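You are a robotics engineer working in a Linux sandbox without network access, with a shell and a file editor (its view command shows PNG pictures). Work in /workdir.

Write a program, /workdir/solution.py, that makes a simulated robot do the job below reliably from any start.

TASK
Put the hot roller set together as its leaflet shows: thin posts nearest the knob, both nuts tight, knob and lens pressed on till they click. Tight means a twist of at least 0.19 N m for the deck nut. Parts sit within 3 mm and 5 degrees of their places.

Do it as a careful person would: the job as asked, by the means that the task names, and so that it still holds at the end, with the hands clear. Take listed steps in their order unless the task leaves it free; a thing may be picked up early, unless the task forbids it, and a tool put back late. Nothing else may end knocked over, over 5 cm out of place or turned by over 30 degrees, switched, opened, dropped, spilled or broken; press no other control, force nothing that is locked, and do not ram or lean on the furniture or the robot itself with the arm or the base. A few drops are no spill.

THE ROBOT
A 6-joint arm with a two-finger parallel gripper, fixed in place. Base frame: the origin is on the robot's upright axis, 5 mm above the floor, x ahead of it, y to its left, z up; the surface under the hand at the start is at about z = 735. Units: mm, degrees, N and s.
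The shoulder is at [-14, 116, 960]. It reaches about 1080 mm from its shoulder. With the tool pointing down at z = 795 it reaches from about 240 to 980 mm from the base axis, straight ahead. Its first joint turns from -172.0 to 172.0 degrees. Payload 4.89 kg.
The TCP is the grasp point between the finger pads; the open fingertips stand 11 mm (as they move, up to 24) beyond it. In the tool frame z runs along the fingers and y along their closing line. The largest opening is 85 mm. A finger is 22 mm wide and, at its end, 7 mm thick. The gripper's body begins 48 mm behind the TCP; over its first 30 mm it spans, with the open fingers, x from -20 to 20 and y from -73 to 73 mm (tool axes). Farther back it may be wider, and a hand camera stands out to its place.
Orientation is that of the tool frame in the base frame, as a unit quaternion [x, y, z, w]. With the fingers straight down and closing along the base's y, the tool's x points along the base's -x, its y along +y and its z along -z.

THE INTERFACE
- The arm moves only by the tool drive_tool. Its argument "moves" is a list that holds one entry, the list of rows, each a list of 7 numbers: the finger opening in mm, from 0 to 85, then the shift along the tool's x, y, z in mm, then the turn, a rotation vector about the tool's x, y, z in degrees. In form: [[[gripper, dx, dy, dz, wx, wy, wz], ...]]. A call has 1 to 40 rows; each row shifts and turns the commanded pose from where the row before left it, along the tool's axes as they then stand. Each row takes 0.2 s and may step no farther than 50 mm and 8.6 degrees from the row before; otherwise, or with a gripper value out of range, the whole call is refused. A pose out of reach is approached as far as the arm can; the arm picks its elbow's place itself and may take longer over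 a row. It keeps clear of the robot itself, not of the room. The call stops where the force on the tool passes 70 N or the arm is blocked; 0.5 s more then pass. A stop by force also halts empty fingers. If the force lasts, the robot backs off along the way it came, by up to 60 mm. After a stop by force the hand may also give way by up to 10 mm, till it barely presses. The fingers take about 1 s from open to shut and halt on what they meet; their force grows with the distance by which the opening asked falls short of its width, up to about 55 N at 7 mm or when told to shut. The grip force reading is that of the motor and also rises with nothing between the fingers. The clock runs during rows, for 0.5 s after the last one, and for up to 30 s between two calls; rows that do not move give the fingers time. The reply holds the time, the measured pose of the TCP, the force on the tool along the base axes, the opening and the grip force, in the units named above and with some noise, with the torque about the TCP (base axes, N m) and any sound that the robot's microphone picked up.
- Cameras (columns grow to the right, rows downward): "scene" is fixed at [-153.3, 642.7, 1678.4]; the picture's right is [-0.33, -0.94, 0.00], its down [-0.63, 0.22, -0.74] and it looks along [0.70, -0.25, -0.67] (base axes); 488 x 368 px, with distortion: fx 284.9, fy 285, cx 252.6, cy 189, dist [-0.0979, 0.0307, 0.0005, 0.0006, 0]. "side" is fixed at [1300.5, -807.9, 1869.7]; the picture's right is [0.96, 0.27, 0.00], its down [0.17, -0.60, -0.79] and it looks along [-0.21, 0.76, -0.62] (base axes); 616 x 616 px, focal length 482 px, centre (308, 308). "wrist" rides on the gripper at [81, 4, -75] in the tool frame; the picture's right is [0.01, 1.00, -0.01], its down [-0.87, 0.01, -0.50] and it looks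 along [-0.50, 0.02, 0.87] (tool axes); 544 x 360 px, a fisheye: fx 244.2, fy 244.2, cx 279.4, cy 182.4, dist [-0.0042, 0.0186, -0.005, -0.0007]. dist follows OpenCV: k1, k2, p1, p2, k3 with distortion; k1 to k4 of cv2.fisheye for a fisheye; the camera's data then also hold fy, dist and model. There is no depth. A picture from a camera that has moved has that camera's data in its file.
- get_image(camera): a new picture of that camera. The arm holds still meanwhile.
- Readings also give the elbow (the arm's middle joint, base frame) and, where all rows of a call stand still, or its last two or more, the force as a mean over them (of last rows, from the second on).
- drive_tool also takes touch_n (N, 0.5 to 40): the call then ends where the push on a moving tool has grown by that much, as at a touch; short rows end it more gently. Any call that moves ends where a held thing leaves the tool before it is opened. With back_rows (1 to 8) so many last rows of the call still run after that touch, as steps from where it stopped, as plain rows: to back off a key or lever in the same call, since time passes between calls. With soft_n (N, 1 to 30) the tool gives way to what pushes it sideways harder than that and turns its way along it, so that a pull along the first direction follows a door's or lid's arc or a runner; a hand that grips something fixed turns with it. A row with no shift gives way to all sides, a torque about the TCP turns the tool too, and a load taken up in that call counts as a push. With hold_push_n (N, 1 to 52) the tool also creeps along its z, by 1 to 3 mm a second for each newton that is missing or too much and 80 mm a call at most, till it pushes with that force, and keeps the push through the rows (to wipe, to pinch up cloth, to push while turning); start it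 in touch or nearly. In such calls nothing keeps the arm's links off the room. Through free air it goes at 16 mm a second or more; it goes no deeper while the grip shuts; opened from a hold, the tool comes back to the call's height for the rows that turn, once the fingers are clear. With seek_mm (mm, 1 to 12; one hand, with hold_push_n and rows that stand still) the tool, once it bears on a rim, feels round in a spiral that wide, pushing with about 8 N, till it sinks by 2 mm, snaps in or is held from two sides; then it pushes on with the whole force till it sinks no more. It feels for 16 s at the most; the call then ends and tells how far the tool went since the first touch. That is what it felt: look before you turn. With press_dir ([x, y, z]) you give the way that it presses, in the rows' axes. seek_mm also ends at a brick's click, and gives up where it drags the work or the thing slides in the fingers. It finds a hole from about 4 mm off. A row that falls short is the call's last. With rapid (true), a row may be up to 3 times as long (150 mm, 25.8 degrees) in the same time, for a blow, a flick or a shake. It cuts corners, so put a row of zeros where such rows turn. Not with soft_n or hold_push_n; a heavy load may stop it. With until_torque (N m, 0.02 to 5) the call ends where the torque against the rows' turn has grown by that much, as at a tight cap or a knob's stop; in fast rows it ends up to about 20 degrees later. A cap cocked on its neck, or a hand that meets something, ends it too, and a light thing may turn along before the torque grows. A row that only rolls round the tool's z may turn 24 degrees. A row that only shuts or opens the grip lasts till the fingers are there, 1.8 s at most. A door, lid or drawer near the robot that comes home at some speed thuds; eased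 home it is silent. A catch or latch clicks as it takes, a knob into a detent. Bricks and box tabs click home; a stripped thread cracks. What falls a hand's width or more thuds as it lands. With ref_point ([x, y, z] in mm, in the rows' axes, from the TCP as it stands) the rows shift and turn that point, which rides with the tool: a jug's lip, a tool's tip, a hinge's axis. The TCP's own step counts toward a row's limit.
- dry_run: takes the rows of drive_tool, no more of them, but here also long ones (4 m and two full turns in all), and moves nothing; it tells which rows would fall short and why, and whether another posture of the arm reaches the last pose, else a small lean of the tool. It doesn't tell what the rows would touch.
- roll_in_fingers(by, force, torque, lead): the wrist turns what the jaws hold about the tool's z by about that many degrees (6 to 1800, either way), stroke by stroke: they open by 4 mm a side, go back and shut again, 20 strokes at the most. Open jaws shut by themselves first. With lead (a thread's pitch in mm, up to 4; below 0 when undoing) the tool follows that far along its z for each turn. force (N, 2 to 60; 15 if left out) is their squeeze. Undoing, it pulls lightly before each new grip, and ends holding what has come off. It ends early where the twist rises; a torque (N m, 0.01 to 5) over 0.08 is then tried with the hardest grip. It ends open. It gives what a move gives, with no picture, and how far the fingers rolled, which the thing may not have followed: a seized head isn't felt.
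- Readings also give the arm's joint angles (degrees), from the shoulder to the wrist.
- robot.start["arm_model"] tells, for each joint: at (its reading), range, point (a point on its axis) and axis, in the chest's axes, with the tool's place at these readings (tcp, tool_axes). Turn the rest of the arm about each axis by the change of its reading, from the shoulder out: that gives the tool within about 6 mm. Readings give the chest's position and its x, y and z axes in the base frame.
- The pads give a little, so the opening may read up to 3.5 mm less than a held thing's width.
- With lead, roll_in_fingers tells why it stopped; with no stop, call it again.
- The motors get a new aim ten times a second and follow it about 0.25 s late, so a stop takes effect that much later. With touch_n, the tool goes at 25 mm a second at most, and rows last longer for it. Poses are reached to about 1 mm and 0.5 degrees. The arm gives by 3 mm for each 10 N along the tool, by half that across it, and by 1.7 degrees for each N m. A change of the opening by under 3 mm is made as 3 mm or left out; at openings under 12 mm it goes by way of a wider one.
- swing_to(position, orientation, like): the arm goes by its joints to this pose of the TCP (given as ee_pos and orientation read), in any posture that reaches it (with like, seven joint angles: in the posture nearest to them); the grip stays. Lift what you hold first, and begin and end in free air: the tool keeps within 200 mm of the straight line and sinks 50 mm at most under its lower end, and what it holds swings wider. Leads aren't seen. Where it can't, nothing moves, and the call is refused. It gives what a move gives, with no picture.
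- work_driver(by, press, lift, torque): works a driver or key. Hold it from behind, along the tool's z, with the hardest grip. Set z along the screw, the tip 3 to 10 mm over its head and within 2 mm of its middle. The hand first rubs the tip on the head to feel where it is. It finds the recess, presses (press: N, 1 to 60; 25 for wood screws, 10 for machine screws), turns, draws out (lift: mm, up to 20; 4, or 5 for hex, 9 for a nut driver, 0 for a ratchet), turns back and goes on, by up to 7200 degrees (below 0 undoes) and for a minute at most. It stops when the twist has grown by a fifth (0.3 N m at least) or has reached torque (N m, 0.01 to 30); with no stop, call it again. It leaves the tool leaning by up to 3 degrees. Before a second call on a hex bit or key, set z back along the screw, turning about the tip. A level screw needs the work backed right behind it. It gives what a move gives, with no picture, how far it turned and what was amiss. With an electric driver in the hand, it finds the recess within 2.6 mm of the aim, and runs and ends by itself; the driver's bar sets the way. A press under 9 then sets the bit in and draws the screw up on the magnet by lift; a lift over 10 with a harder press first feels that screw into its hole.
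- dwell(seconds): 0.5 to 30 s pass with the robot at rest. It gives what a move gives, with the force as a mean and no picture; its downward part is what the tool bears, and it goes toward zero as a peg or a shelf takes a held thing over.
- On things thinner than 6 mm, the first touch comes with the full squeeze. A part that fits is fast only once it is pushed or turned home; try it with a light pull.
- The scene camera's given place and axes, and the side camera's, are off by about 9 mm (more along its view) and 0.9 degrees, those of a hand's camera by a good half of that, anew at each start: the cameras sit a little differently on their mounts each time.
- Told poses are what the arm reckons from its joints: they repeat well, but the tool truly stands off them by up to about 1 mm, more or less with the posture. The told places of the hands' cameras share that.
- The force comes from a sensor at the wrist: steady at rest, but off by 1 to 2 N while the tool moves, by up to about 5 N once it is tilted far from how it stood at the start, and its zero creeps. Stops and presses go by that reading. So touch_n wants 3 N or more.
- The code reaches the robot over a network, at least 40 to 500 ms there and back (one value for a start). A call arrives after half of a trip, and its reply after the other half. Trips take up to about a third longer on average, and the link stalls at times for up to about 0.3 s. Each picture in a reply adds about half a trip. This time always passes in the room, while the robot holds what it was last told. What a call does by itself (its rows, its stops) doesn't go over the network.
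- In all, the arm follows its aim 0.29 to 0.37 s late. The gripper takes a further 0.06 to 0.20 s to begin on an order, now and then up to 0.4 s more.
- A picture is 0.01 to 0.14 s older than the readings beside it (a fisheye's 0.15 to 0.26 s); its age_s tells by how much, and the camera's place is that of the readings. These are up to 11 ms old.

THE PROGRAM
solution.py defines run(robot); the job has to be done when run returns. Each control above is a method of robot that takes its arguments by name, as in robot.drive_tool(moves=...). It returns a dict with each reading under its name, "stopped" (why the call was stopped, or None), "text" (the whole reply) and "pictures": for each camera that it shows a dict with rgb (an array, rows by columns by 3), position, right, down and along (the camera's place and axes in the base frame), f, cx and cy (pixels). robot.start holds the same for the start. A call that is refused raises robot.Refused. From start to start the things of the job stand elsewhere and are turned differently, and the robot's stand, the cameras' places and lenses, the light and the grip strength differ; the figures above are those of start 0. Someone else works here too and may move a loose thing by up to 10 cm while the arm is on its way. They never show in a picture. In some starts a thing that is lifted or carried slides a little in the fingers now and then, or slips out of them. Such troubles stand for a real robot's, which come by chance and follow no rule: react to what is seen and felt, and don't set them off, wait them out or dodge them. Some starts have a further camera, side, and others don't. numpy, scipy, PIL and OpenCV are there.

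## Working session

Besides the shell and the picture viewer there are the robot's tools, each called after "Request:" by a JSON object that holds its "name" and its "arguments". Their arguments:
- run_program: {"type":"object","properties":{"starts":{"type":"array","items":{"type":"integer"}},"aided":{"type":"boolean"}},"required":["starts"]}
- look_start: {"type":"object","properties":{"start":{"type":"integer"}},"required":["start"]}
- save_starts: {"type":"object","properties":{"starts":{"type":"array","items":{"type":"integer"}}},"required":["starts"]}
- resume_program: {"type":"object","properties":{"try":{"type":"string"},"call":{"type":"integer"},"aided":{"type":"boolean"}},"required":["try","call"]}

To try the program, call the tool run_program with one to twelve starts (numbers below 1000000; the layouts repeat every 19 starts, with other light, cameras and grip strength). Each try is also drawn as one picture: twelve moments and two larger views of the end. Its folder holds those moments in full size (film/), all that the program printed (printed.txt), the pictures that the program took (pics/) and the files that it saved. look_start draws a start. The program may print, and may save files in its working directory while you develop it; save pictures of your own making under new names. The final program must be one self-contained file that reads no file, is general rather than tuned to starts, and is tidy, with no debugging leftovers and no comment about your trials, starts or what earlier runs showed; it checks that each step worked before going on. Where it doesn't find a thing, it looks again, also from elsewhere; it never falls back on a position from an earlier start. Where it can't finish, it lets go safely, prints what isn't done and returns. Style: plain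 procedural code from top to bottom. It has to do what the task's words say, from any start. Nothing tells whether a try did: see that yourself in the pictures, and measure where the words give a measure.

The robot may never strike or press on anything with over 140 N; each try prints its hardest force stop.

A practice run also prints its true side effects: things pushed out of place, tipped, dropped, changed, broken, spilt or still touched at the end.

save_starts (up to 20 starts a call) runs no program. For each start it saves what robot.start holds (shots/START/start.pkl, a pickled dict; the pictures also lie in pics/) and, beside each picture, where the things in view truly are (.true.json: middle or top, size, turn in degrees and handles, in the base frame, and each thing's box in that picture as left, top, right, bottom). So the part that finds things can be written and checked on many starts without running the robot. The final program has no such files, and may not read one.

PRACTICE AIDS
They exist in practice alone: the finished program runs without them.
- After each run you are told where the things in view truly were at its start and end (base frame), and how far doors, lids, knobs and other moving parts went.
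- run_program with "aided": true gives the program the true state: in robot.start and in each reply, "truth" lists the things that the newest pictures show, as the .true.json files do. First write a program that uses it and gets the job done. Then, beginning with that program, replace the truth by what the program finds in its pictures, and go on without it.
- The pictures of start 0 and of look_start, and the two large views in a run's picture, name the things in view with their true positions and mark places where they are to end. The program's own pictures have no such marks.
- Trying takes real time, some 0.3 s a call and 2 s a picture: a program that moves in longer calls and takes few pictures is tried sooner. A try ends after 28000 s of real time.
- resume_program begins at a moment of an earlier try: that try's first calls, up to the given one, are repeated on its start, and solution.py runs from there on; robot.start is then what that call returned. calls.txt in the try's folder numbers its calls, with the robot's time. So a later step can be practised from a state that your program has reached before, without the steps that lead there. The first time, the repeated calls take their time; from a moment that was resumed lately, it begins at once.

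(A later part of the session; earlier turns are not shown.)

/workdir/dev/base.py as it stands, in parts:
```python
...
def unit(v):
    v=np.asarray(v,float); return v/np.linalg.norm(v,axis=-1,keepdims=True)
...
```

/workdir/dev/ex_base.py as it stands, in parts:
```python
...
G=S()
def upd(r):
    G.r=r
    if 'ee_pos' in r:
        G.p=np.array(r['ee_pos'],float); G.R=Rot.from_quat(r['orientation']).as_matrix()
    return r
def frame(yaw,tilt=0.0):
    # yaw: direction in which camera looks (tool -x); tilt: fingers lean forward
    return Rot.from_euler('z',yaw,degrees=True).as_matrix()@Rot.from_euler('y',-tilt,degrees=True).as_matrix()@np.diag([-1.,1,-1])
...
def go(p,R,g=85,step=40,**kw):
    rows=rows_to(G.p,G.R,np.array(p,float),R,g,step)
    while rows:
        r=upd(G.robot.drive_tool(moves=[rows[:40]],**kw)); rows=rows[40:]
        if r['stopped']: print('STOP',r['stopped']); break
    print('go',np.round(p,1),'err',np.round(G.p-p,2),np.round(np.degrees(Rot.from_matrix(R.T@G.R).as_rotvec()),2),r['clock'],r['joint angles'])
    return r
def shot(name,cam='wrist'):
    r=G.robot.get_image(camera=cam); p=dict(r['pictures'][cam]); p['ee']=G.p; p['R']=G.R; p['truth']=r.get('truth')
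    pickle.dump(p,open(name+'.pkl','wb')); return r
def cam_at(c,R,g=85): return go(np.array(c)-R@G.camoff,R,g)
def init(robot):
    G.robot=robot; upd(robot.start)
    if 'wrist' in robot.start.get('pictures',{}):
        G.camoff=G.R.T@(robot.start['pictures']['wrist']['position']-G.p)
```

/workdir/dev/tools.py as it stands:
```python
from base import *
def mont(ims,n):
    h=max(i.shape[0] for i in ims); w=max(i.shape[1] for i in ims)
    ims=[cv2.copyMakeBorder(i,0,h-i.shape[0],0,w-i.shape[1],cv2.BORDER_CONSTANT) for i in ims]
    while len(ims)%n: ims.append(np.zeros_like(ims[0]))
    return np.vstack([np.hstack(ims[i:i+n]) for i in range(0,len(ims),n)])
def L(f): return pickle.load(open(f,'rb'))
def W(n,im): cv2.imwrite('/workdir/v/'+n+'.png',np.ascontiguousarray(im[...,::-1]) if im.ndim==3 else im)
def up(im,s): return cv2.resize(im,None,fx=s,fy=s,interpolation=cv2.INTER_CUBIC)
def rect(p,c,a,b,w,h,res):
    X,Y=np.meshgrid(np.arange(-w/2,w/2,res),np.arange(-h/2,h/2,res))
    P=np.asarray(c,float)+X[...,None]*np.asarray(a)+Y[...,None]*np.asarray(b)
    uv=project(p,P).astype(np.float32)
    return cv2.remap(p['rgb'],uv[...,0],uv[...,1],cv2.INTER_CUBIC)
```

View /workdir/v/a.png

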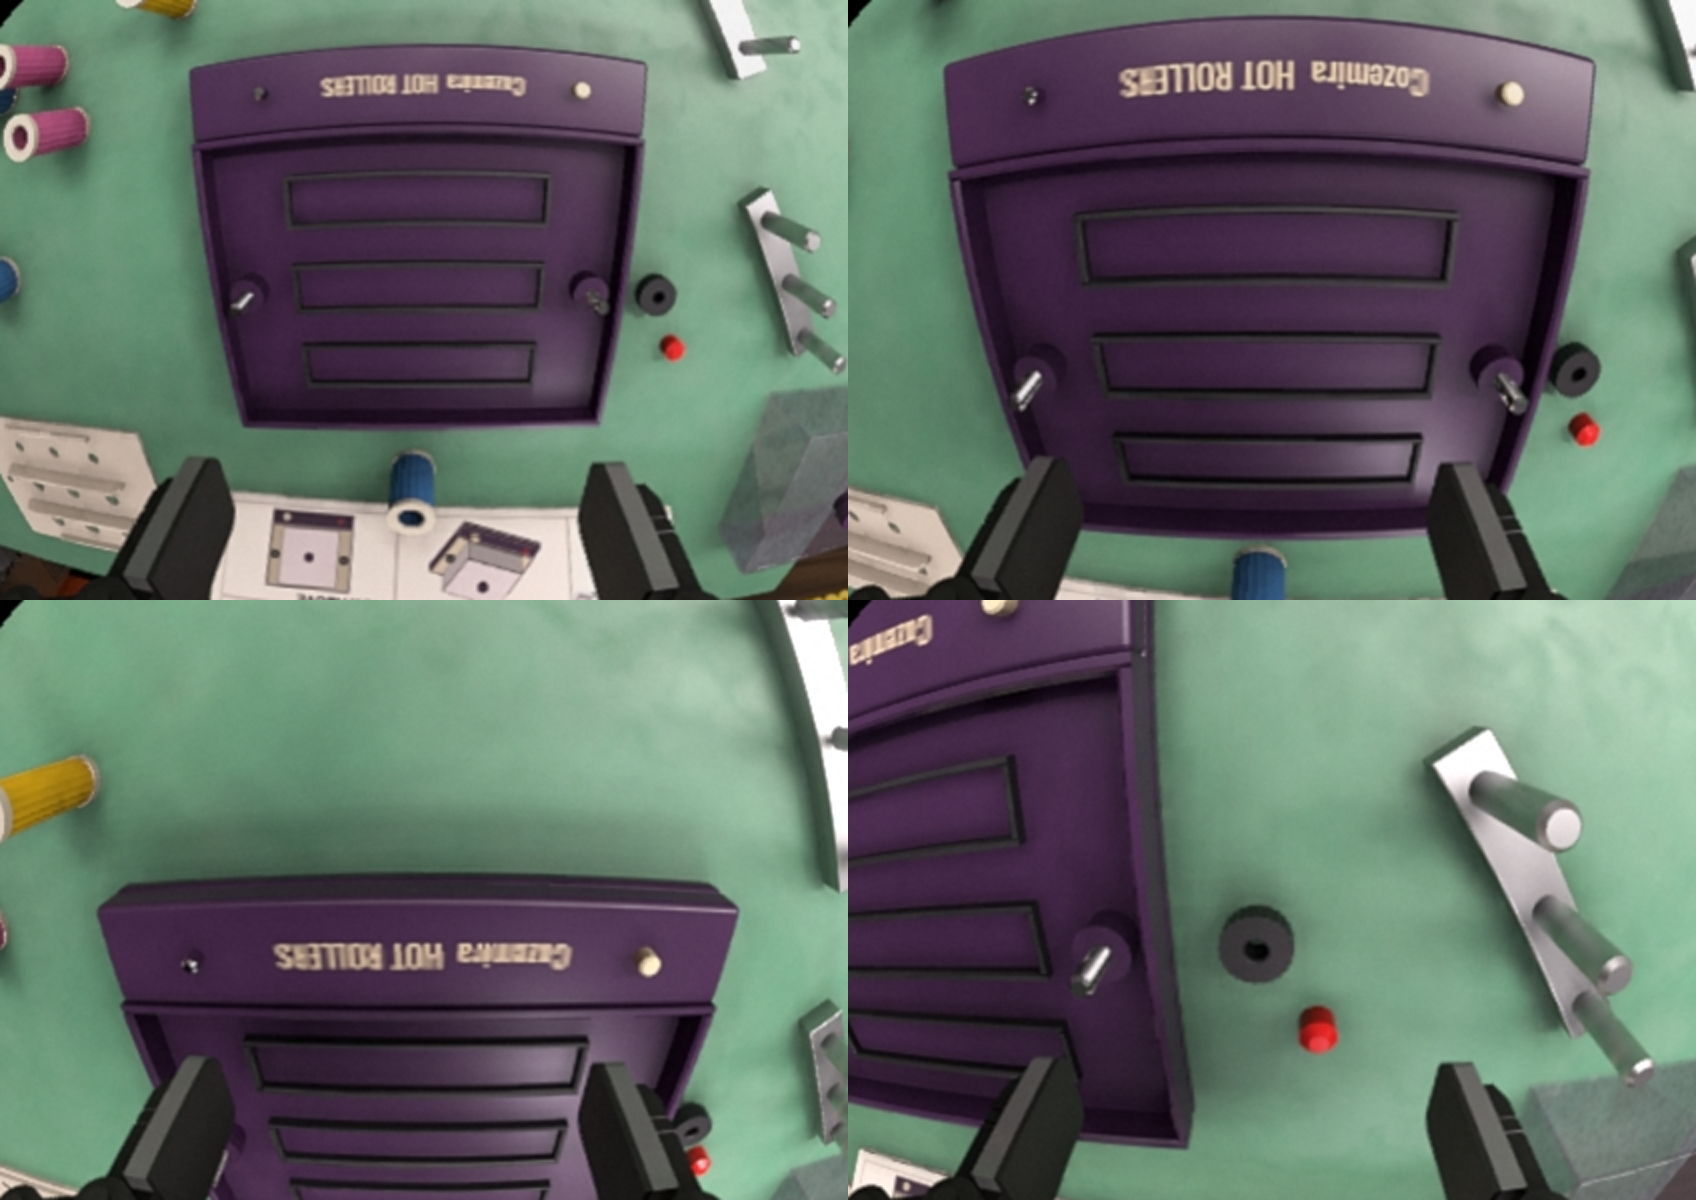

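View /workdir/v/b.png

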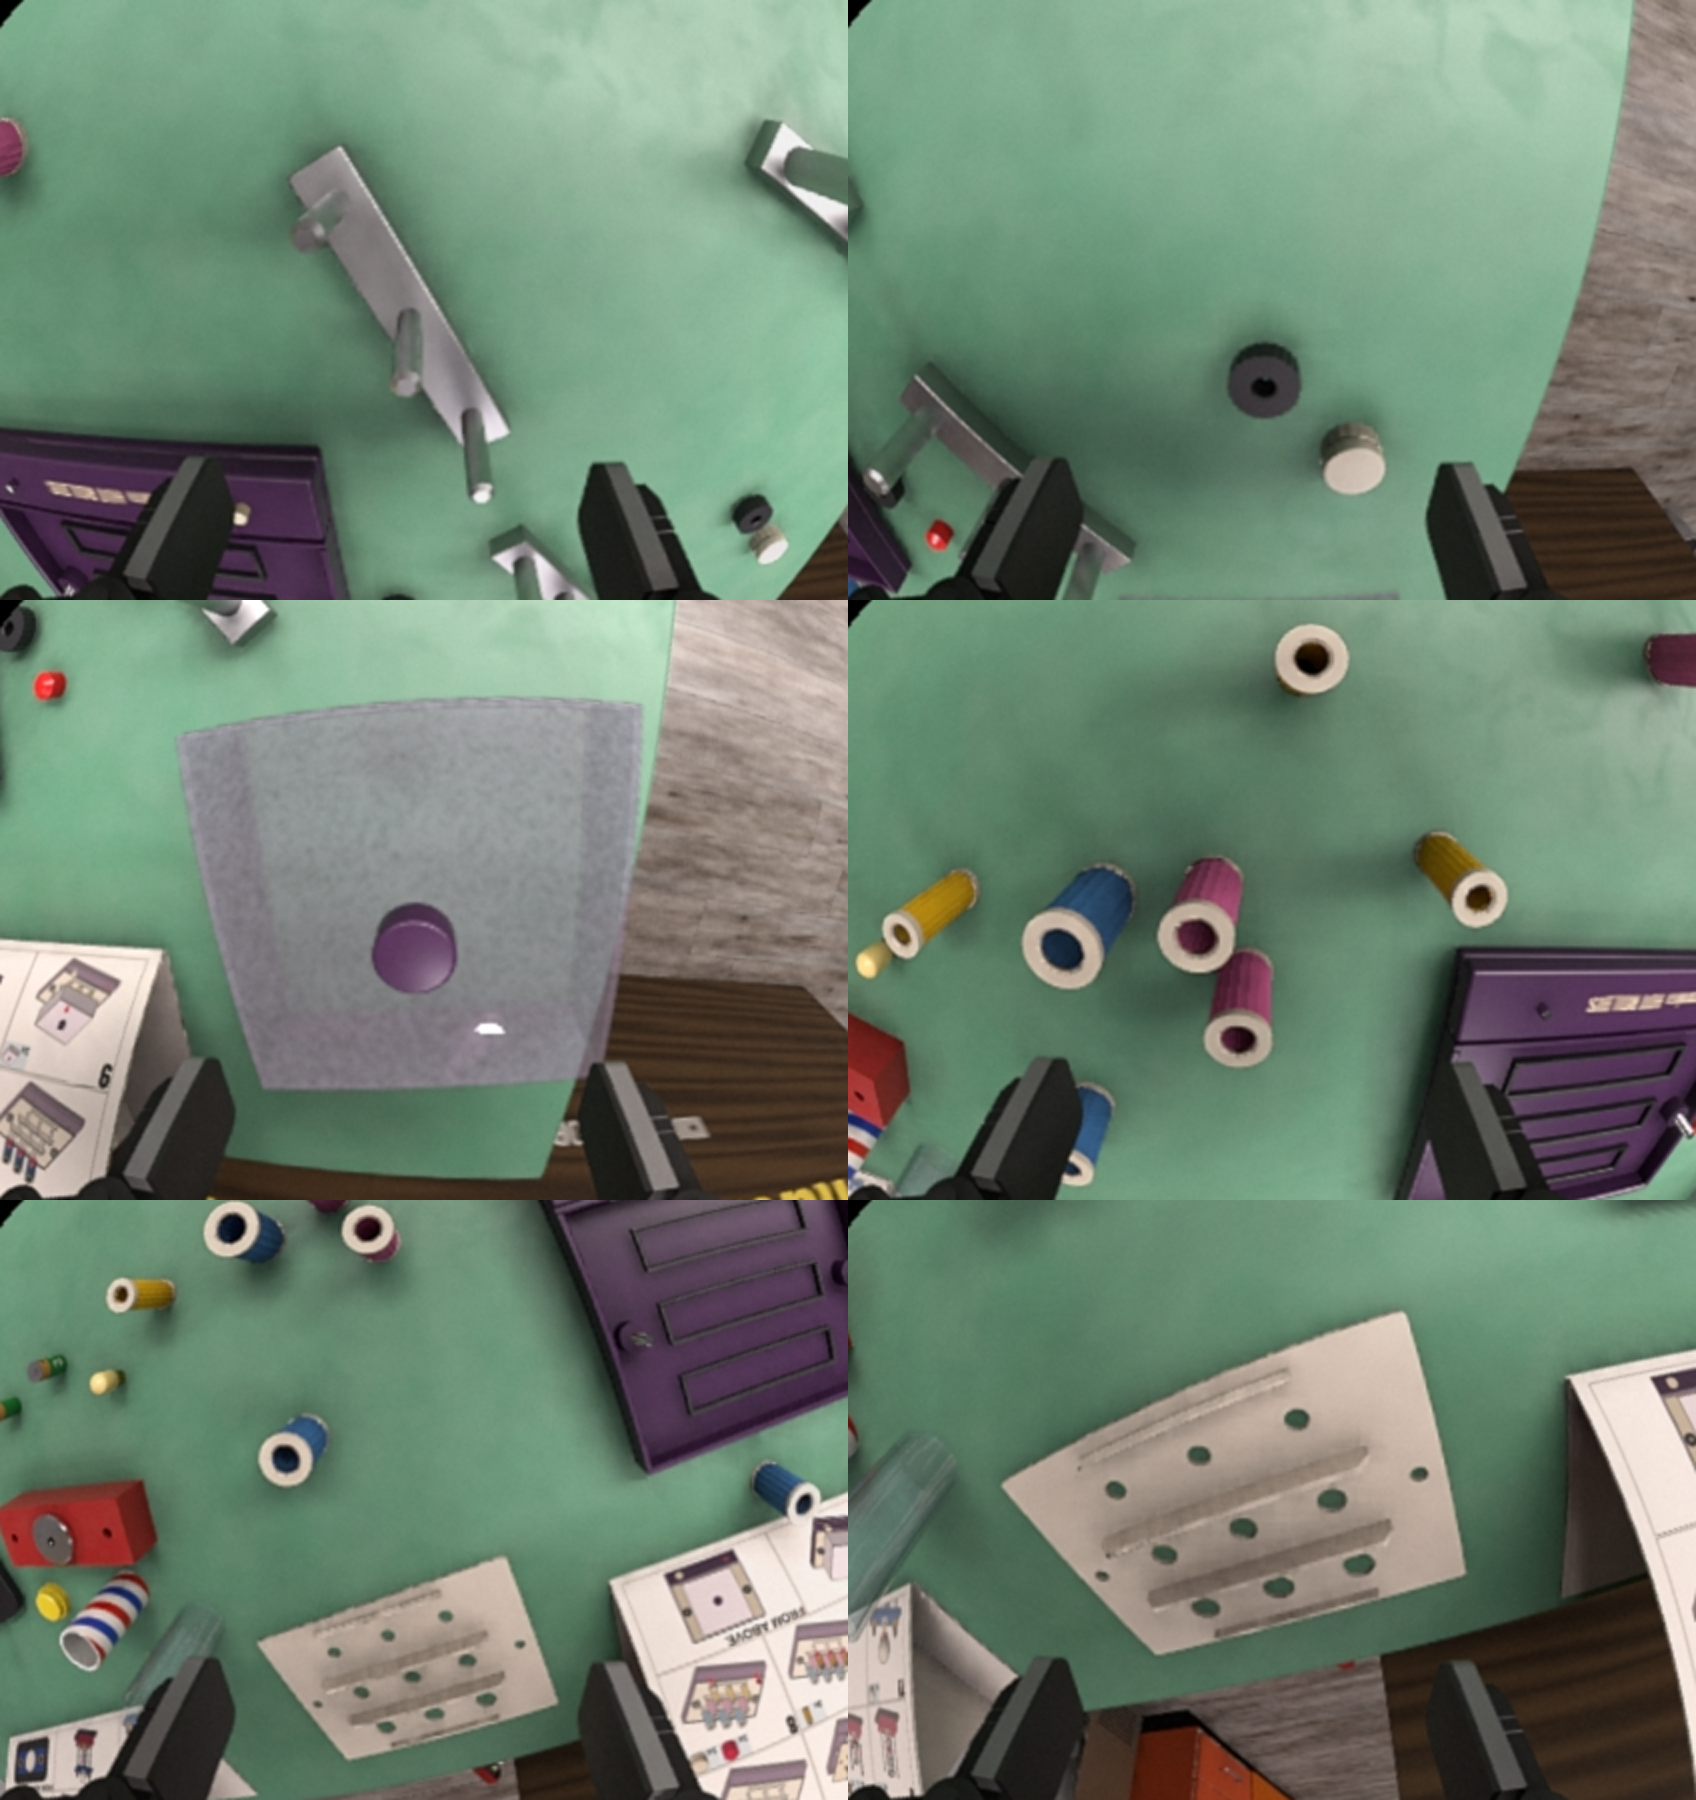

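```bash
cd /workdir; python3 - <<'E'
import json, numpy as np, collections
D=collections.defaultdict(list)
for s in range(19):
    T={}
    for c in ['scene','wrist','side']:
        for t in json.load(open(f'/workdir/shots/{s}/pics/000_{c}.true.json'))['things']: T[t['name']]=t
    k=T['roller case']['size'][0]/250
    for n,t in T.items(): D[n].append(np.array(t['size'])/k)
for n,v in D.items(): print(n,np.round(np.mean(v,0),1),np.round(np.std(v,0),2))
E
cat > dev/ex2.py <<'E'
def still(n=2,g=85): return upd(G.robot.drive_tool(moves=[[[g,0,0,0,0,0,0]]*n]))
def view(name,tgt,yaw,tilt,dist,g=85):
    R=frame(yaw,tilt); d=R@unit([-0.36,0,0.93])
    cam_at(np.array(tgt)-d*dist,R,g); still(2,g); shot(name)
def run(robot):
    init(robot)
    c=np.array([646,257,755.])
    R=frame(45,0); p=np.array([646,257,930.])
    go(p,R)
    for i in range(3):
        still(1); print('still',G.p-p,G.r['orientation'],G.r['clock'])
    for d in (0.1,0.2,0.3,0.5,1,-0.1,-0.2,-0.3,-.5,-1):
        p0=G.p; upd(robot.drive_tool(moves=[[[85,d,0,0,0,0,0],[85,0,0,0,0,0,0]]])); print('step',d,np.round(G.R.T@(G.p-p0),2))
    k=0
    for yaw,tilt,dist in [(45,0,260),(45,-20,200),(135,0,230),(170,0,230),(135,25,200),(45,30,200),(-45,25,200),(-45,0,230),(-120,-10,230)]:
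        view(f'c{k}',c,yaw,tilt,dist); k+=1
    view('c9',c+[-10,-125,5],10,35,150)
    view('c10',c+[-125,-5,5],45,30,150)
    view('c11',(560,370,755),0,30,170)
    go((500,350,950),frame(0,0))
    view('h0',(468,447,760),-7,25,170); view('h1',(468,447,760),83,-20,190)
    view('h2',(398,243,760),-16,25,170); view('h3',(398,243,760),74,-20,190)
    view('h4',(210,350,760),24,10,175); view('h5',(210,350,760),114,-10,190)
    view('k0',(320,520,745),114,30,140); view('k1',(320,520,745),45,-15,160)
    go((400,550,950),frame(45,0))
    view('l0',(511,658,790),48,35,220); view('l1',(511,658,790),0,0,260)
    go((600,200,1000),frame(0,0))
    view('r0',(720,0,770),45,35,190); view('r1',(720,0,770),0,-15,200); view('r2',(720,0,770),-60,20,200)
    go((800,100,1000),frame(0,0))
    view('d0',(1063,167,745),43,25,200); view('d1',(1063,167,745),10,35,200); view('d2',(1020,160,745),0,12,220)
    view('t0',(1050,-50,800),-10,40,280)
    go((700,100,1000),frame(0,0))
    go((480,130,900),frame(0,0))
    for g in (60,40,25,12,0):
        still(4,g); print(g,G.r['opening']); shot(f'g{g}')
    go((480,130,775),frame(0,0),0)
    r=go((480,130,750),frame(0,0),0,step=1,touch_n=4); print(r['text'])
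    r=still(3,0); print(r['text']); shot('touch')
    p0=G.p; upd(robot.drive_tool(moves=[[[0,0,0,-20,0,0,0]]+[[0,0,0,0,0,0,0]]*2])); print(G.p-p0,G.r['text'])
    go((480,130,900),frame(0,0))
E
cat dev/base.py dev/ex_base.py dev/ex2.py > solution.py
```

```text
roller case [250.  235.9  50.1] [0.   0.36 0.32]
thin post heater [144.   24.1  63.9] [0.4  0.31 0.28]
small hot roller [22.  22.  58.2] [0.3 0.3 0.3]
medium post heater [144.   24.1  63.9] [0.4  0.31 0.28]
medium hot roller [28.  28.  58.2] [0.28 0.28 0.3 ]
thick post heater [144.   24.1  63.9] [0.4  0.31 0.28]
large hot roller [33.9 33.9 58.2] [0.26 0.26 0.3 ]
roller deck [237.9 180.   22. ] [0.39 0.34 0.3 ]
roller lid [172.2 172.2  91.9] [0.34 0.34 0.4 ]
deck nut [27.  27.  14.9] [0.29 0.29 0.23]
```

Request:
{"name": "run_program", "arguments": {"starts": [0]}}

```text
start 0: the program ran to its end; ended at 158 s after 123 calls; force stops 0; side effects: none; picture: runs/003_start0/film.png
truly, at the start (base frame, mm): roller case middle [646.0, 257.0, 759.0], turned -45.0 degrees; thin post heater middle [398.0, 243.0, 766.0], turned 74.0 degrees; small hot roller middle [622.0, -54.0, 763.0], turned 115.0 degrees; small hot roller middle [809.0, -113.0, 763.0], turned 76.0 degrees; small hot roller middle [631.0, 46.0, 763.0], turned 60.0 degrees; medium post heater middle [468.0, 447.0, 766.0], turned 83.0 degrees; medium hot roller middle [469.0, 45.0, 763.0], turned 85.0 degrees; medium hot roller middle [715.0, -14.0, 763.0], turned 11.0 degrees; medium hot roller middle [739.0, 28.0, 763.0], turned -63.0 degrees; thick post heater middle [210.0, 350.0, 766.0], turned 114.0 degrees; large hot roller middle [773.0, 376.0, 763.0], turned -165.0 degrees; large hot roller middle [882.0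, 24.0, 763.0], turned 118.0 degrees; large hot roller middle [757.0, -49.0, 763.0], turned -156.0 degrees; roller deck middle [1063.0, 167.0, 745.0], turned -47.0 degrees; roller lid middle [511.0, 658.0, 779.0], turned -42.0 degrees; deck nut middle [556.0, 384.0, 742.0], turned 26.0 degrees
truly, at the end (base frame, mm): roller case middle [646.0, 257.0, 759.0], turned -45.0 degrees; thin post heater middle [398.0, 243.0, 766.0], turned 74.0 degrees; small hot roller middle [622.0, -54.0, 763.0], turned 115.0 degrees; small hot roller middle [809.0, -113.0, 763.0], turned 76.0 degrees; small hot roller middle [631.0, 46.0, 763.0], turned 60.0 degrees; medium post heater middle [468.0, 447.0, 766.0], turned 83.0 degrees; medium hot roller middle [469.0, 45.0, 763.0], turned 85.0 degrees; medium hot roller middle [715.0, -14.0, 763.0], turned 11.0 degrees; medium hot roller middle [739.0, 28.0, 763.0], turned -63.0 degrees; thick post heater middle [210.0, 350.0, 766.0], turned 114.0 degrees; large hot roller middle [773.0, 376.0, 763.0], turned -165.0 degrees; large hot roller middle [882.0, 24.0, 763.0], turned 118.0 degrees; large hot roller middle [757.0, -49.0, 763.0], turned -156.0 degrees; roller deck middle [1063.0, 167.0, 745.0], turned -47.0 degrees; roller lid middle [511.0, 658.0, 779.0], turned -42.0 degrees; deck nut middle [556.0, 384.0, 742.0], turned 26.0 degrees
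 ] 124.8 [-0.5, 62.5, 0.0, 53.7, 150.7, 83.7, -8.6]
go [995.1 155.8 873. ] err [-0.24  1.04 -0.59] [ 0.15 -0.06  0.33] 128.5 [1.5, 69.7, 0.0, 23.0, 104.8, 90.5, 1.8]
go [916.7 -30.8 930.3] err [ 0.09 -0.7   1.02] [-0.2  -0.04 -0.28] 131.7 [-11.4, 42.9, 0.0, 81.2, 164.0, 88.9, -1.3]
go [ 700  100 1000] err [ 0.2 -0.8  0.1] [-0.11 -0.11 -0.34] 135.4 [-3.2, 21.8, 0.0, 84.9, 106.8, 89.9, -3.5]
go [480 130 900] err [-0.8  0.   0.2] [ 0.34 -0.11  0.23] 137.6 [-0.4, 1.4, 0.0, 126.9, 128.4, 90.3, -0.1]
60 60.4
40 40.4
25 25.2
12 12.4
0 0.0
go [480 130 775] err [-0.5 -0.9  0.5] [ 0.11  0.46 -0.23] 149.4 [-0.6, 18.4, 0.0, 133.3, 151.2, 90.1, -0.8]
STOP stopped in row 19: the force on the tool changed by as much as was asked; the commanded pose now lies on the row's line, as far along as the tool got
go [480 130 750] err [-1.  -0.6  8.6] [ 0.34  0.   -0.23] 153.8 [-0.5, 21.1, 0.0, 134.1, 155.2, 90.3, -0.7]
clock: 153.8
ee_pos: [479.0, 129.4, 758.6]
orientation: [-0.002, 1.0, -0.003, 0.0]
contact_force: [-0.2, -0.2, 1.1]
moment: [0.04, -0.03, 0.0]
opening: 0.0
grip_force: 40.8
joint angles: [-0.5, 21.1, 0.0, 134.1, 155.2, 90.3, -0.7]
elbow: [212.9, 6.0, 1356.1]
joints allow a turn about the tool's z of: [170.0, -170.0]
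chest position: [0.0, -0.1, 959.9]
chest axes: [[1.0, 0.0, 0.0], [0.0, 1.0, 0.0], [0.0, 0.0, 1.0]]
stopped in row 19: the force on the tool changed by as much as was asked; the commanded pose now lies on the row's line, as far along as the tool got
clock: 155.1
ee_pos: [479.0, 129.4, 758.6]
orientation: [-0.002, 1.0, -0.003, 0.001]
contact_force: [0.0, -0.3, 0.8]
mean force: [0.02, -0.4, 0.83]
moment: [0.05, 0.01, 0.0]
opening: 0.0
grip_force: 41.0
joint angles: [-0.5, 21.1, 0.0, 134.1, 155.3, 90.3, -0.7]
elbow: [212.9, 6.0, 1356.1]
joints allow a turn about the tool's z of: [170.0, -170.0]
chest position: [0.0, -0.1, 959.9]
chest axes: [[1.0, 0.0, 0.0], [0.0, 1.0, 0.0], [0.0, 0.0, 1.0]]
[-0.4 -0.1 19.8] clock: 156.6
ee_pos: [478.6, 129.3, 778.4]
orientation: [-0.002, 1.0, -0.003, 0.001]
contact_force: [-0.6, 0.1, 0.1]
mean force: [-0.43, -0.05, 0.04]
moment: [0.0, -0.07, -0.05]
opening: 0.0
grip_force: 40.3
joint angles: [-0.5, 17.8, 0.0, 133.6, 151.5, 90.3, -0.7]
elbow: [190.0, 5.9, 1364.9]
joints allow a turn about the tool's z of: [170.0, -170.0]
chest position: [0.0, -0.1, 959.9]
chest axes: [[1.0, 0.0, 0.0], [0.0, 1.0, 0.0], [0.0, 0.0, 1.0]]
go [480 130 900] err [ 0.5 -0.4  0.2] [-0.11  0.11  0.34] 158.2 [-0.6, 1.5, 0.0, 126.7, 128.1, 89.9, -0.4]
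```

```bash
cd /workdir; grep -v -e '^go' -e chest -e elbow -e '^joint' runs/003_start0/printed.txt | cut -c1-220
```

```text
still [0.4 0.4 0.1] [-0.383, 0.924, 0.0, -0.001] 3.1
still [0.4 0.4 0.1] [-0.383, 0.924, 0.0, -0.001] 4.1
still [0.4 0.4 0.1] [-0.383, 0.924, 0.0, -0.001] 5.0
step 0.1 [0. 0. 0.]
step 0.2 [0. 0. 0.]
step 0.3 [0. 0. 0.]
step 0.5 [ 1.13 -0.42 -0.2 ]
step 1 [1.2  0.78 0.  ]
step -0.1 [0. 0. 0.]
step -0.2 [0. 0. 0.]
step -0.3 [0. 0. 0.]
step -0.5 [-0.85  0.28 -0.2 ]
step -1 [-1.56 -0.28  0.4 ]
60 60.4
40 40.4
25 25.2
12 12.4
0 0.0
STOP stopped in row 19: the force on the tool changed by as much as was asked; the commanded pose now lies on the row's line, as far along as the tool got
clock: 153.8
ee_pos: [479.0, 129.4, 758.6]
orientation: [-0.002, 1.0, -0.003, 0.0]
contact_force: [-0.2, -0.2, 1.1]
moment: [0.04, -0.03, 0.0]
opening: 0.0
grip_force: 40.8
stopped in row 19: the force on the tool changed by as much as was asked; the commanded pose now lies on the row's line, as far along as the tool got
clock: 155.1
ee_pos: [479.0, 129.4, 758.6]
orientation: [-0.002, 1.0, -0.003, 0.001]
contact_force: [0.0, -0.3, 0.8]
mean force: [0.02, -0.4, 0.83]
moment: [0.05, 0.01, 0.0]
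opening: 0.0
grip_force: 41.0
[-0.4 -0.1 19.8] clock: 156.6
ee_pos: [478.6, 129.3, 778.4]
orientation: [-0.002, 1.0, -0.003, 0.001]
contact_force: [-0.6, 0.1, 0.1]
mean force: [-0.43, -0.05, 0.04]
moment: [0.0, -0.07, -0.05]
opening: 0.0
grip_force: 40.3
```

```bash
cd /workdir; cat > dev/ex3.py <<'E'
def run(robot):
    init(robot)
    log=[]
    rng=np.random.default_rng(0)
    def do(rows,tag,**kw):
        rows=[[85.]+[float(x) for x in r] for r in rows]
        r=upd(robot.drive_tool(moves=[rows],**kw))
        log.append(dict(rows=rows,tag=tag,p=G.p,q=r['orientation'],j=r['joint angles'],t=r['clock'],st=r['stopped']))
    Z=[0]*6
    log.append(dict(rows=[],tag='start',p=G.p,q=robot.start['orientation'],j=robot.start['joint angles'],t=0,st=None))
    do([[-25,-25,18,0,0,0]]*8+[Z]*2,'long')
    for ax in (0,1,2):
        for i in range(12):
            r=[0]*6; r[ax]=0.25; do([r,Z],f'creep{ax}')
        for i in range(8):
            r=[0]*6; r[ax]=-0.25; do([r,Z],f'creepb{ax}')
    for i in range(10): do([[0,0,0,0,0,0.15],Z],'creep5')
    for i in range(10):
        r=np.r_[rng.normal(size=3)*6,rng.normal(size=3)*2]; do([r,Z,Z],'jump'); do([-r,Z,Z],'jumpb')
    for i in range(6):
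        r=np.r_[rng.normal(size=3)*1,0,0,0]; do([r]*10+[Z,Z],'slow'); do([-r]*10+[Z,Z],'slowb')
    for i in range(12): do([[0,0,2,0,0,0],Z],'down')
    pickle.dump(log,open('log.pkl','wb'))
E
cat dev/base.py dev/ex_base.py dev/ex3.py > solution.py
```

```text
(no output)
```

Request:
{"name": "run_program", "arguments": {"starts": [0], "aided": true}}

```text
start 0: the program ran to its end; ended at 162 s after 115 calls; force stops 0; side effects: none; picture: runs/004_start0/film.png
truly, at the start (base frame, mm): roller case middle [646.0, 257.0, 759.0], turned -45.0 degrees; thin post heater middle [398.0, 243.0, 766.0], turned 74.0 degrees; small hot roller middle [622.0, -54.0, 763.0], turned 115.0 degrees; small hot roller middle [809.0, -113.0, 763.0], turned 76.0 degrees; small hot roller middle [631.0, 46.0, 763.0], turned 60.0 degrees; medium post heater middle [468.0, 447.0, 766.0], turned 83.0 degrees; medium hot roller middle [469.0, 45.0, 763.0], turned 85.0 degrees; medium hot roller middle [715.0, -14.0, 763.0], turned 11.0 degrees; medium hot roller middle [739.0, 28.0, 763.0], turned -63.0 degrees; thick post heater middle [210.0, 350.0, 766.0], turned 114.0 degrees; large hot roller middle [773.0, 376.0, 763.0], turned -165.0 degrees; large hot roller middle [882.0, 24.0, 763.0], turned 118.0 degrees; large hot roller middle [757.0, -49.0, 763.0], turned -156.0 degrees; roller deck middle [1063.0, 167.0, 745.0], turned -47.0 degrees; roller lid middle [511.0, 658.0, 779.0], turned -42.0 degrees; deck nut middle [556.0, 384.0, 742.0], turned 26.0 degrees
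truly, at the end (base frame, mm): roller case middle [646.0, 257.0, 759.0], turned -45.0 degrees; thin post heater middle [398.0, 243.0, 766.0], turned 74.0 degrees; small hot roller middle [622.0, -54.0, 763.0], turned 115.0 degrees; small hot roller middle [809.0, -113.0, 763.0], turned 76.0 degrees; small hot roller middle [631.0, 46.0, 763.0], turned 60.0 degrees; medium post heater middle [468.0, 447.0, 766.0], turned 83.0 degrees; medium hot roller middle [469.0, 45.0, 763.0], turned 85.0 degrees; medium hot roller middle [715.0, -14.0, 763.0], turned 11.0 degrees; medium hot roller middle [739.0, 28.0, 763.0], turned -63.0 degrees; thick post heater middle [210.0, 350.0, 766.0], turned 114.0 degrees; large hot roller middle [773.0, 376.0, 763.0], turned -165.0 degrees; large hot roller middle [882.0, 24.0, 763.0], turned 118.0 degrees; large hot roller middle [757.0, -49.0, 763.0], turned -156.0 degrees; roller deck middle [1063.0, 167.0, 745.0], turned -47.0 degrees; roller lid middle [511.0, 658.0, 779.0], turned -42.0 degrees; deck nut middle [556.0, 384.0, 742.0], turned 26.0 degrees
```

```bash
cd /workdir; cat > dev/an3.py <<'E'
import sys; sys.path.insert(0,'/workdir/dev')
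from tools import *
np.set_printoptions(suppress=True,precision=2,linewidth=200)
def ik(p,R):
    z=R[:,2]; Wc=p-242*z-[60,0,960]; rho=np.hypot(*Wc[:2]); j1=np.arctan2(Wc[1],Wc[0])-np.arcsin(134/rho)
    er=np.array([np.cos(j1),np.sin(j1),0]); et=np.array([-er[1],er[0],0]); u=unit(np.cross(z,et))
    V=Wc-100*u; a,b=V@er,V[2]; D=np.hypot(a,b); j4=np.arccos((D*D-425**2-392**2)/(2*425*392))
    j2=np.arctan2(a,b)-np.arctan2(392*np.sin(j4),425+392*np.cos(j4)); ph=np.arctan2(-u[2],u@er)
    return np.degrees([j1,j2,j4,j2+j4-ph,np.arccos(z@et),np.arctan2(R[:,0]@np.cross(z,-u),-R[:,0]@u)])
log=L(sys.argv[1])
st=L('/workdir/shots/0/start.pkl')
p=log[0]['p'].copy(); R=np.diag([-1.,1,-1])
for l in log:
    for r in l['rows']:
        p=p+R@r[1:4]; R=R@Rot.from_rotvec(r[4:7],degrees=True).as_matrix()
    Rm=Rot.from_quat(l['q']).as_matrix(); j=np.delete(l['j'],2)
    if l['tag'] in ('creep1','creepb1','creep2','creepb2'): continue
    print(l['tag'][:7].ljust(7),l['p']-p,'je',j-ik(p,R), l['p'])
E
python3 dev/an3.py runs/004_start0/log.pkl
```

```text
start   [0. 0. 0.] je [-0.03  0.   -0.02  0.08  0.    0.07] [ 443.8  404.8 1049.1]
long    [ 0.4 -0.1 -0.2] je [-0.02  0.02 -0.01  0.01  0.    0.08] [644.2 204.7 904.9]
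creep0  [ 0.75 -0.1  -0.2 ] je [-0.03  0.05 -0.05 -0.    0.    0.07] [644.3 204.7 904.9]
creep0  [0.1 0.1 0. ] je [-0.03 -0.02  0.01  0.08  0.    0.07] [643.4 204.9 905.1]
creep0  [ 0.35  0.1  -0.1 ] je [-0.03  0.   -0.04  0.07  0.    0.07] [643.4 204.9 905. ]
creep0  [ 0.6  0.  -0.1] je [-0.03  0.03 -0.08  0.05  0.    0.07] [643.4 204.8 905. ]
creep0  [ 0.85  0.   -0.1 ] je [-0.04  0.06 -0.12  0.04  0.    0.06] [643.4 204.8 905. ]
creep0  [ 0.   0.5 -0.2] je [ 0.06 -0.01  0.04  0.03  0.    0.06] [642.3 205.3 904.9]
creep0  [ 0.35  0.5  -0.2 ] je [ 0.06  0.02 -0.    0.01  0.    0.06] [642.4 205.3 904.9]
creep0  [ 0.6  0.5 -0.2] je [ 0.06  0.04 -0.05 -0.    0.    0.06] [642.4 205.3 904.9]
creep0  [ 0.85  0.5  -0.2 ] je [ 0.05  0.07 -0.09 -0.02  0.    0.05] [642.4 205.3 904.9]
creep0  [ 1.   0.5 -0.2] je [ 0.05  0.1  -0.13 -0.03  0.    0.05] [642.3 205.3 904.9]
creep0  [ 0.45 -0.1  -0.3 ] je [-0.05  0.03 -0.07  0.06  0.    0.05] [641.5 204.7 904.8]
creep0  [ 0.7 -0.1 -0.3] je [-0.06  0.06 -0.12  0.04  0.    0.04] [641.5 204.7 904.8]
creepb0 [ 0.45 -0.1  -0.3 ] je [-0.05  0.03 -0.07  0.06  0.    0.05] [641.5 204.7 904.8]
creepb0 [ 0.2 -0.1 -0.3] je [-0.05  0.   -0.03  0.07  0.    0.05] [641.5 204.7 904.8]
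creepb0 [-0.05 -0.1  -0.3 ] je [-0.05 -0.03  0.01  0.08  0.    0.05] [641.5 204.7 904.8]
creepb0 [ 0.7 -0.5 -0.4] je [-0.04  0.04 -0.05  0.1   0.    0.06] [642.5 204.3 904.7]
creepb0 [ 0.35 -0.4  -0.4 ] je [-0.04  0.02 -0.    0.11  0.    0.06] [642.4 204.4 904.7]
creepb0 [ 0.1 -0.4 -0.4] je [-0.04 -0.01  0.04  0.13  0.    0.06] [642.4 204.4 904.7]
creepb0 [-0.15 -0.4  -0.4 ] je [-0.04 -0.04  0.08  0.14  0.    0.06] [642.4 204.4 904.7]
creepb0 [-0.4 -0.4 -0.4] je [-0.03 -0.07  0.12  0.15  0.    0.07] [642.4 204.4 904.7]
creep5  [ 0.2  0.3 -0.2] je [-0.03  0.02  0.02  0.04  0.   -0.08] [643.  206.1 903.9]
creep5  [ 0.2  0.3 -0.2] je [-0.03  0.02  0.02  0.04  0.   -0.23] [643.  206.1 903.9]
creep5  [ 0.2  0.3 -0.2] je [-0.03  0.02  0.02  0.04  0.    0.12] [643.  206.1 903.9]
creep5  [ 0.2  0.3 -0.2] je [-0.03  0.02  0.02  0.04  0.   -0.03] [643.  206.1 903.9]
creep5  [ 0.2  0.3 -0.2] je [-0.03  0.02  0.02  0.04  0.   -0.18] [643.  206.1 903.9]
creep5  [ 0.2  0.3 -0.2] je [-0.03  0.02  0.02  0.04  0.    0.17] [643.  206.1 903.9]
creep5  [ 0.2  0.3 -0.2] je [-0.03  0.02  0.02  0.04  0.    0.02] [643.  206.1 903.9]
creep5  [ 0.2  0.3 -0.2] je [-0.03  0.02  0.02  0.04  0.   -0.13] [643.  206.1 903.9]
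creep5  [ 0.2  0.4 -0.2] je [-0.03  0.02  0.02  0.04  0.    0.22] [643.  206.2 903.9]
creep5  [ 0.2  0.4 -0.2] je [-0.03  0.02  0.02  0.04  0.    0.07] [643.  206.2 903.9]
jump    [0.47 0.07 0.44] je [-0.01  0.09 -0.21 -0.25  0.03 -0.13] [642.5 205.1 900.7]
jumpb   [0.36 0.19 0.09] je [-0.03  0.03  0.01  0.04  0.    0.07] [643.1 206.  904.2]
jump    [0.13 0.01 0.17] je [-0.04 -0.02 -0.09 -0.01  0.03 -0.05] [635.2 211.7 908.5]
jumpb   [0.57 0.02 0.07] je [-0.14  0.01 -0.07  0.03 -0.3  -0.04] [643.4 206.  904.1]
jump    [0.46 0.2  0.09] je [-0.02  0.03 -0.12 -0.26 -0.09  0.2 ] [657.2 204.5 911.6]
jumpb   [0.44 0.08 0.3 ] je [ 0.05  0.07 -0.16 -0.09  0.1   0.05] [643.4 206.1 904.1]
jump    [-0.15 -0.34  0.62] je [-0.04 -0.1   0.13  0.03 -0.13  0.08] [640.5 212.  905.2]
jumpb   [0.71 0.24 0.74] je [-0.04  0.01 -0.15 -0.14 -0.1   0.26] [643.6 206.2 904.9]
jump    [ 0.11 -0.17  0.48] je [ 0.01 -0.09  0.1   0.24 -0.   -0.14] [637.6 206.5 909.1]
jumpb   [-0.06  0.04  0.47] je [-0.05 -0.1   0.07 -0.03 -0.1   0.25] [642.9 206.1 904.7]
jump    [-0.29 -0.35  0.61] je [-0.15 -0.18  0.24  0.25 -0.2  -0.06] [648.7 204.3 905.8]
jumpb   [ 0.63 -0.32  0.35] je [-0.06  0.   -0.03  0.08 -0.1   0.14] [643.6 205.8 904.6]
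jump    [ 0.33 -0.04  0.55] je [ 0.01 -0.05 -0.02  0.14  0.08  0.24] [647.2 205.2 900.1]
jumpb   [ 0.46 -0.17  0.38] je [-0.1  -0.02 -0.04 -0.05 -0.1   0.1 ] [643.3 206.4 904.4]
jump    [ 0.61 -0.37  0.26] je [-0.09  0.04 -0.13 -0.14 -0.15  0.21] [635.5 211.1 902.7]
jumpb   [ 0.35 -0.52  0.33] je [0.05 0.   0.05 0.06 0.3  0.15] [642.9 205.5 903.9]
jump    [0.25 0.21 0.38] je [ 0.01 -0.   -0.01  0.   -0.01 -0.11] [632.2 214.4 901.8]
jumpb   [0.04 0.4  0.37] je [-0.12  0.01 -0.02 -0.01 -0.2   0.08] [642.4 206.1 903.6]
jump    [0.05 0.44 0.35] je [ 0.08  0.04 -0.08 -0.08  0.07  0.14] [650.2 208.3 901. ]
jumpb   [-0.11  0.02  0.33] je [-0.01 -0.09  0.15  0.25 -0.1   0.09] [642.2 205.6 903.3]
slow    [-0.47 -0.27  0.43] je [-0.05 -0.18  0.18  0.21 -0.1   0.05] [645.9 193.5 886. ]
slowb   [ 0.29 -0.18  0.43] je [-0.11 -0.09  0.15  0.25 -0.1   0.09] [642.6 205.4 903.4]
slow    [ 0.55 -0.74 -0.15] je [-0.15 -0.    0.16  0.25 -0.1   0.05] [647.9 208.  905.4]
slowb   [ 0.69 -0.08  0.33] je [-0.01 -0.09  0.05  0.15 -0.1   0.09] [643.  205.5 903.3]
slow    [ 0.17 -0.39  0.37] je [-0.1  -0.1   0.1   0.21 -0.1   0.1 ] [627.  218.8 897. ]
slowb   [ 0.39  0.22 -0.17] je [-0.01  0.01  0.05  0.25 -0.1   0.09] [642.7 205.8 902.8]
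slow    [ 0.25  0.38 -0.13] je [-0.06 -0.05  0.1   0.26 -0.1   0.14] [664.6 205.9 896. ]
slowb   [0.89 0.22 0.03] je [-0.01  0.01  0.05  0.15 -0.1   0.09] [643.2 205.8 903. ]
slow    [ 0.39 -0.06 -0.05] je [-0.06  0.    0.07  0.27 -0.1   0.14] [632.5 199.6 884.7]
slowb   [-0.11 -0.48  0.03] je [-0.11 -0.09  0.25  0.25 -0.1   0.09] [642.2 205.1 903. ]
slow    [-0.24 -0.72  0.38] je [-0.12 -0.16  0.18  0.22 -0.1   0.08] [655.1 197.9 894. ]
slowb   [-0.11 -0.08 -0.07] je [-0.01 -0.09  0.15  0.25 -0.1   0.09] [642.2 205.5 902.9]
down    [-0.21 -0.18 -0.17] je [-0.11 -0.04  0.22  0.28 -0.1   0.09] [642.1 205.4 900.8]
down    [-0.01 -0.28 -0.27] je [-0.11 -0.08  0.19  0.31 -0.1   0.09] [642.3 205.3 898.7]
down    [-0.21 -0.08 -0.17] je [-0.11 -0.13  0.17  0.34 -0.1   0.09] [642.1 205.5 896.8]
down    [-0.11 -0.18  0.33] je [-0.11 -0.07  0.14  0.27 -0.1   0.09] [642.2 205.4 895.3]
down    [ 0.19 -0.28  0.33] je [-0.11 -0.12  0.22  0.3  -0.1   0.09] [642.5 205.3 893.3]
down    [-0.11 -0.08  0.03] je [-0.11 -0.07  0.2   0.23 -0.1   0.09] [642.2 205.5 891. ]
down    [ 0.09 -0.28  0.03] je [-0.11 -0.12  0.18  0.26 -0.1   0.09] [642.4 205.3 889. ]
down    [ 0.09 -0.08  0.03] je [-0.11 -0.07  0.16  0.29 -0.1   0.09] [642.4 205.5 887. ]
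down    [-0.21 -0.08 -0.07] je [-0.11 -0.12  0.15  0.22 -0.1   0.09] [642.1 205.5 884.9]
down    [-0.11 -0.08 -0.07] je [-0.11 -0.08  0.23  0.25 -0.1   0.09] [642.2 205.5 882.9]
down    [-0.21 -0.18  0.03] je [-0.11 -0.13  0.22  0.28 -0.1   0.09] [642.1 205.4 881. ]
down    [-0.11 -0.28 -0.17] je [-0.11 -0.09  0.2   0.32 -0.1   0.09] [642.2 205.3 878.8]
```

```bash
cd /workdir; python3 - <<'E'
import sys; sys.path.insert(0,'/workdir/dev')
from tools import *
D='/workdir/runs/003_start0/'
def virt(n,c,w,h,res):
    p=L(D+n+'.pkl'); d=unit(np.array(c)-p['position']); a=unit(np.cross(d,[0,0,1])); b=np.cross(d,a)
    return rect(p,c,a,b,w,h,res)
def g(im): return (255*(im/255.)**0.7).astype(np.uint8)
ims=[virt('c9',(638,130,762),100,80,0.18),virt('c10',(520,250,762),100,80,0.18),virt('c11',(570,375,760),130,104,0.234),
virt('k0',(320,515,745),100,80,0.18),virt('r0',(730,0,765),160,128,0.288),virt('h0',(468,447,765),180,144,0.324),
virt('d0',(1063,167,745),300,240,0.54),virt('l0',(511,658,780),300,240,0.54),virt('t0',(1050,-50,800),400,320,0.72)]
W('a',g(mont(ims,3)))
E
```

```text
(no output)
```

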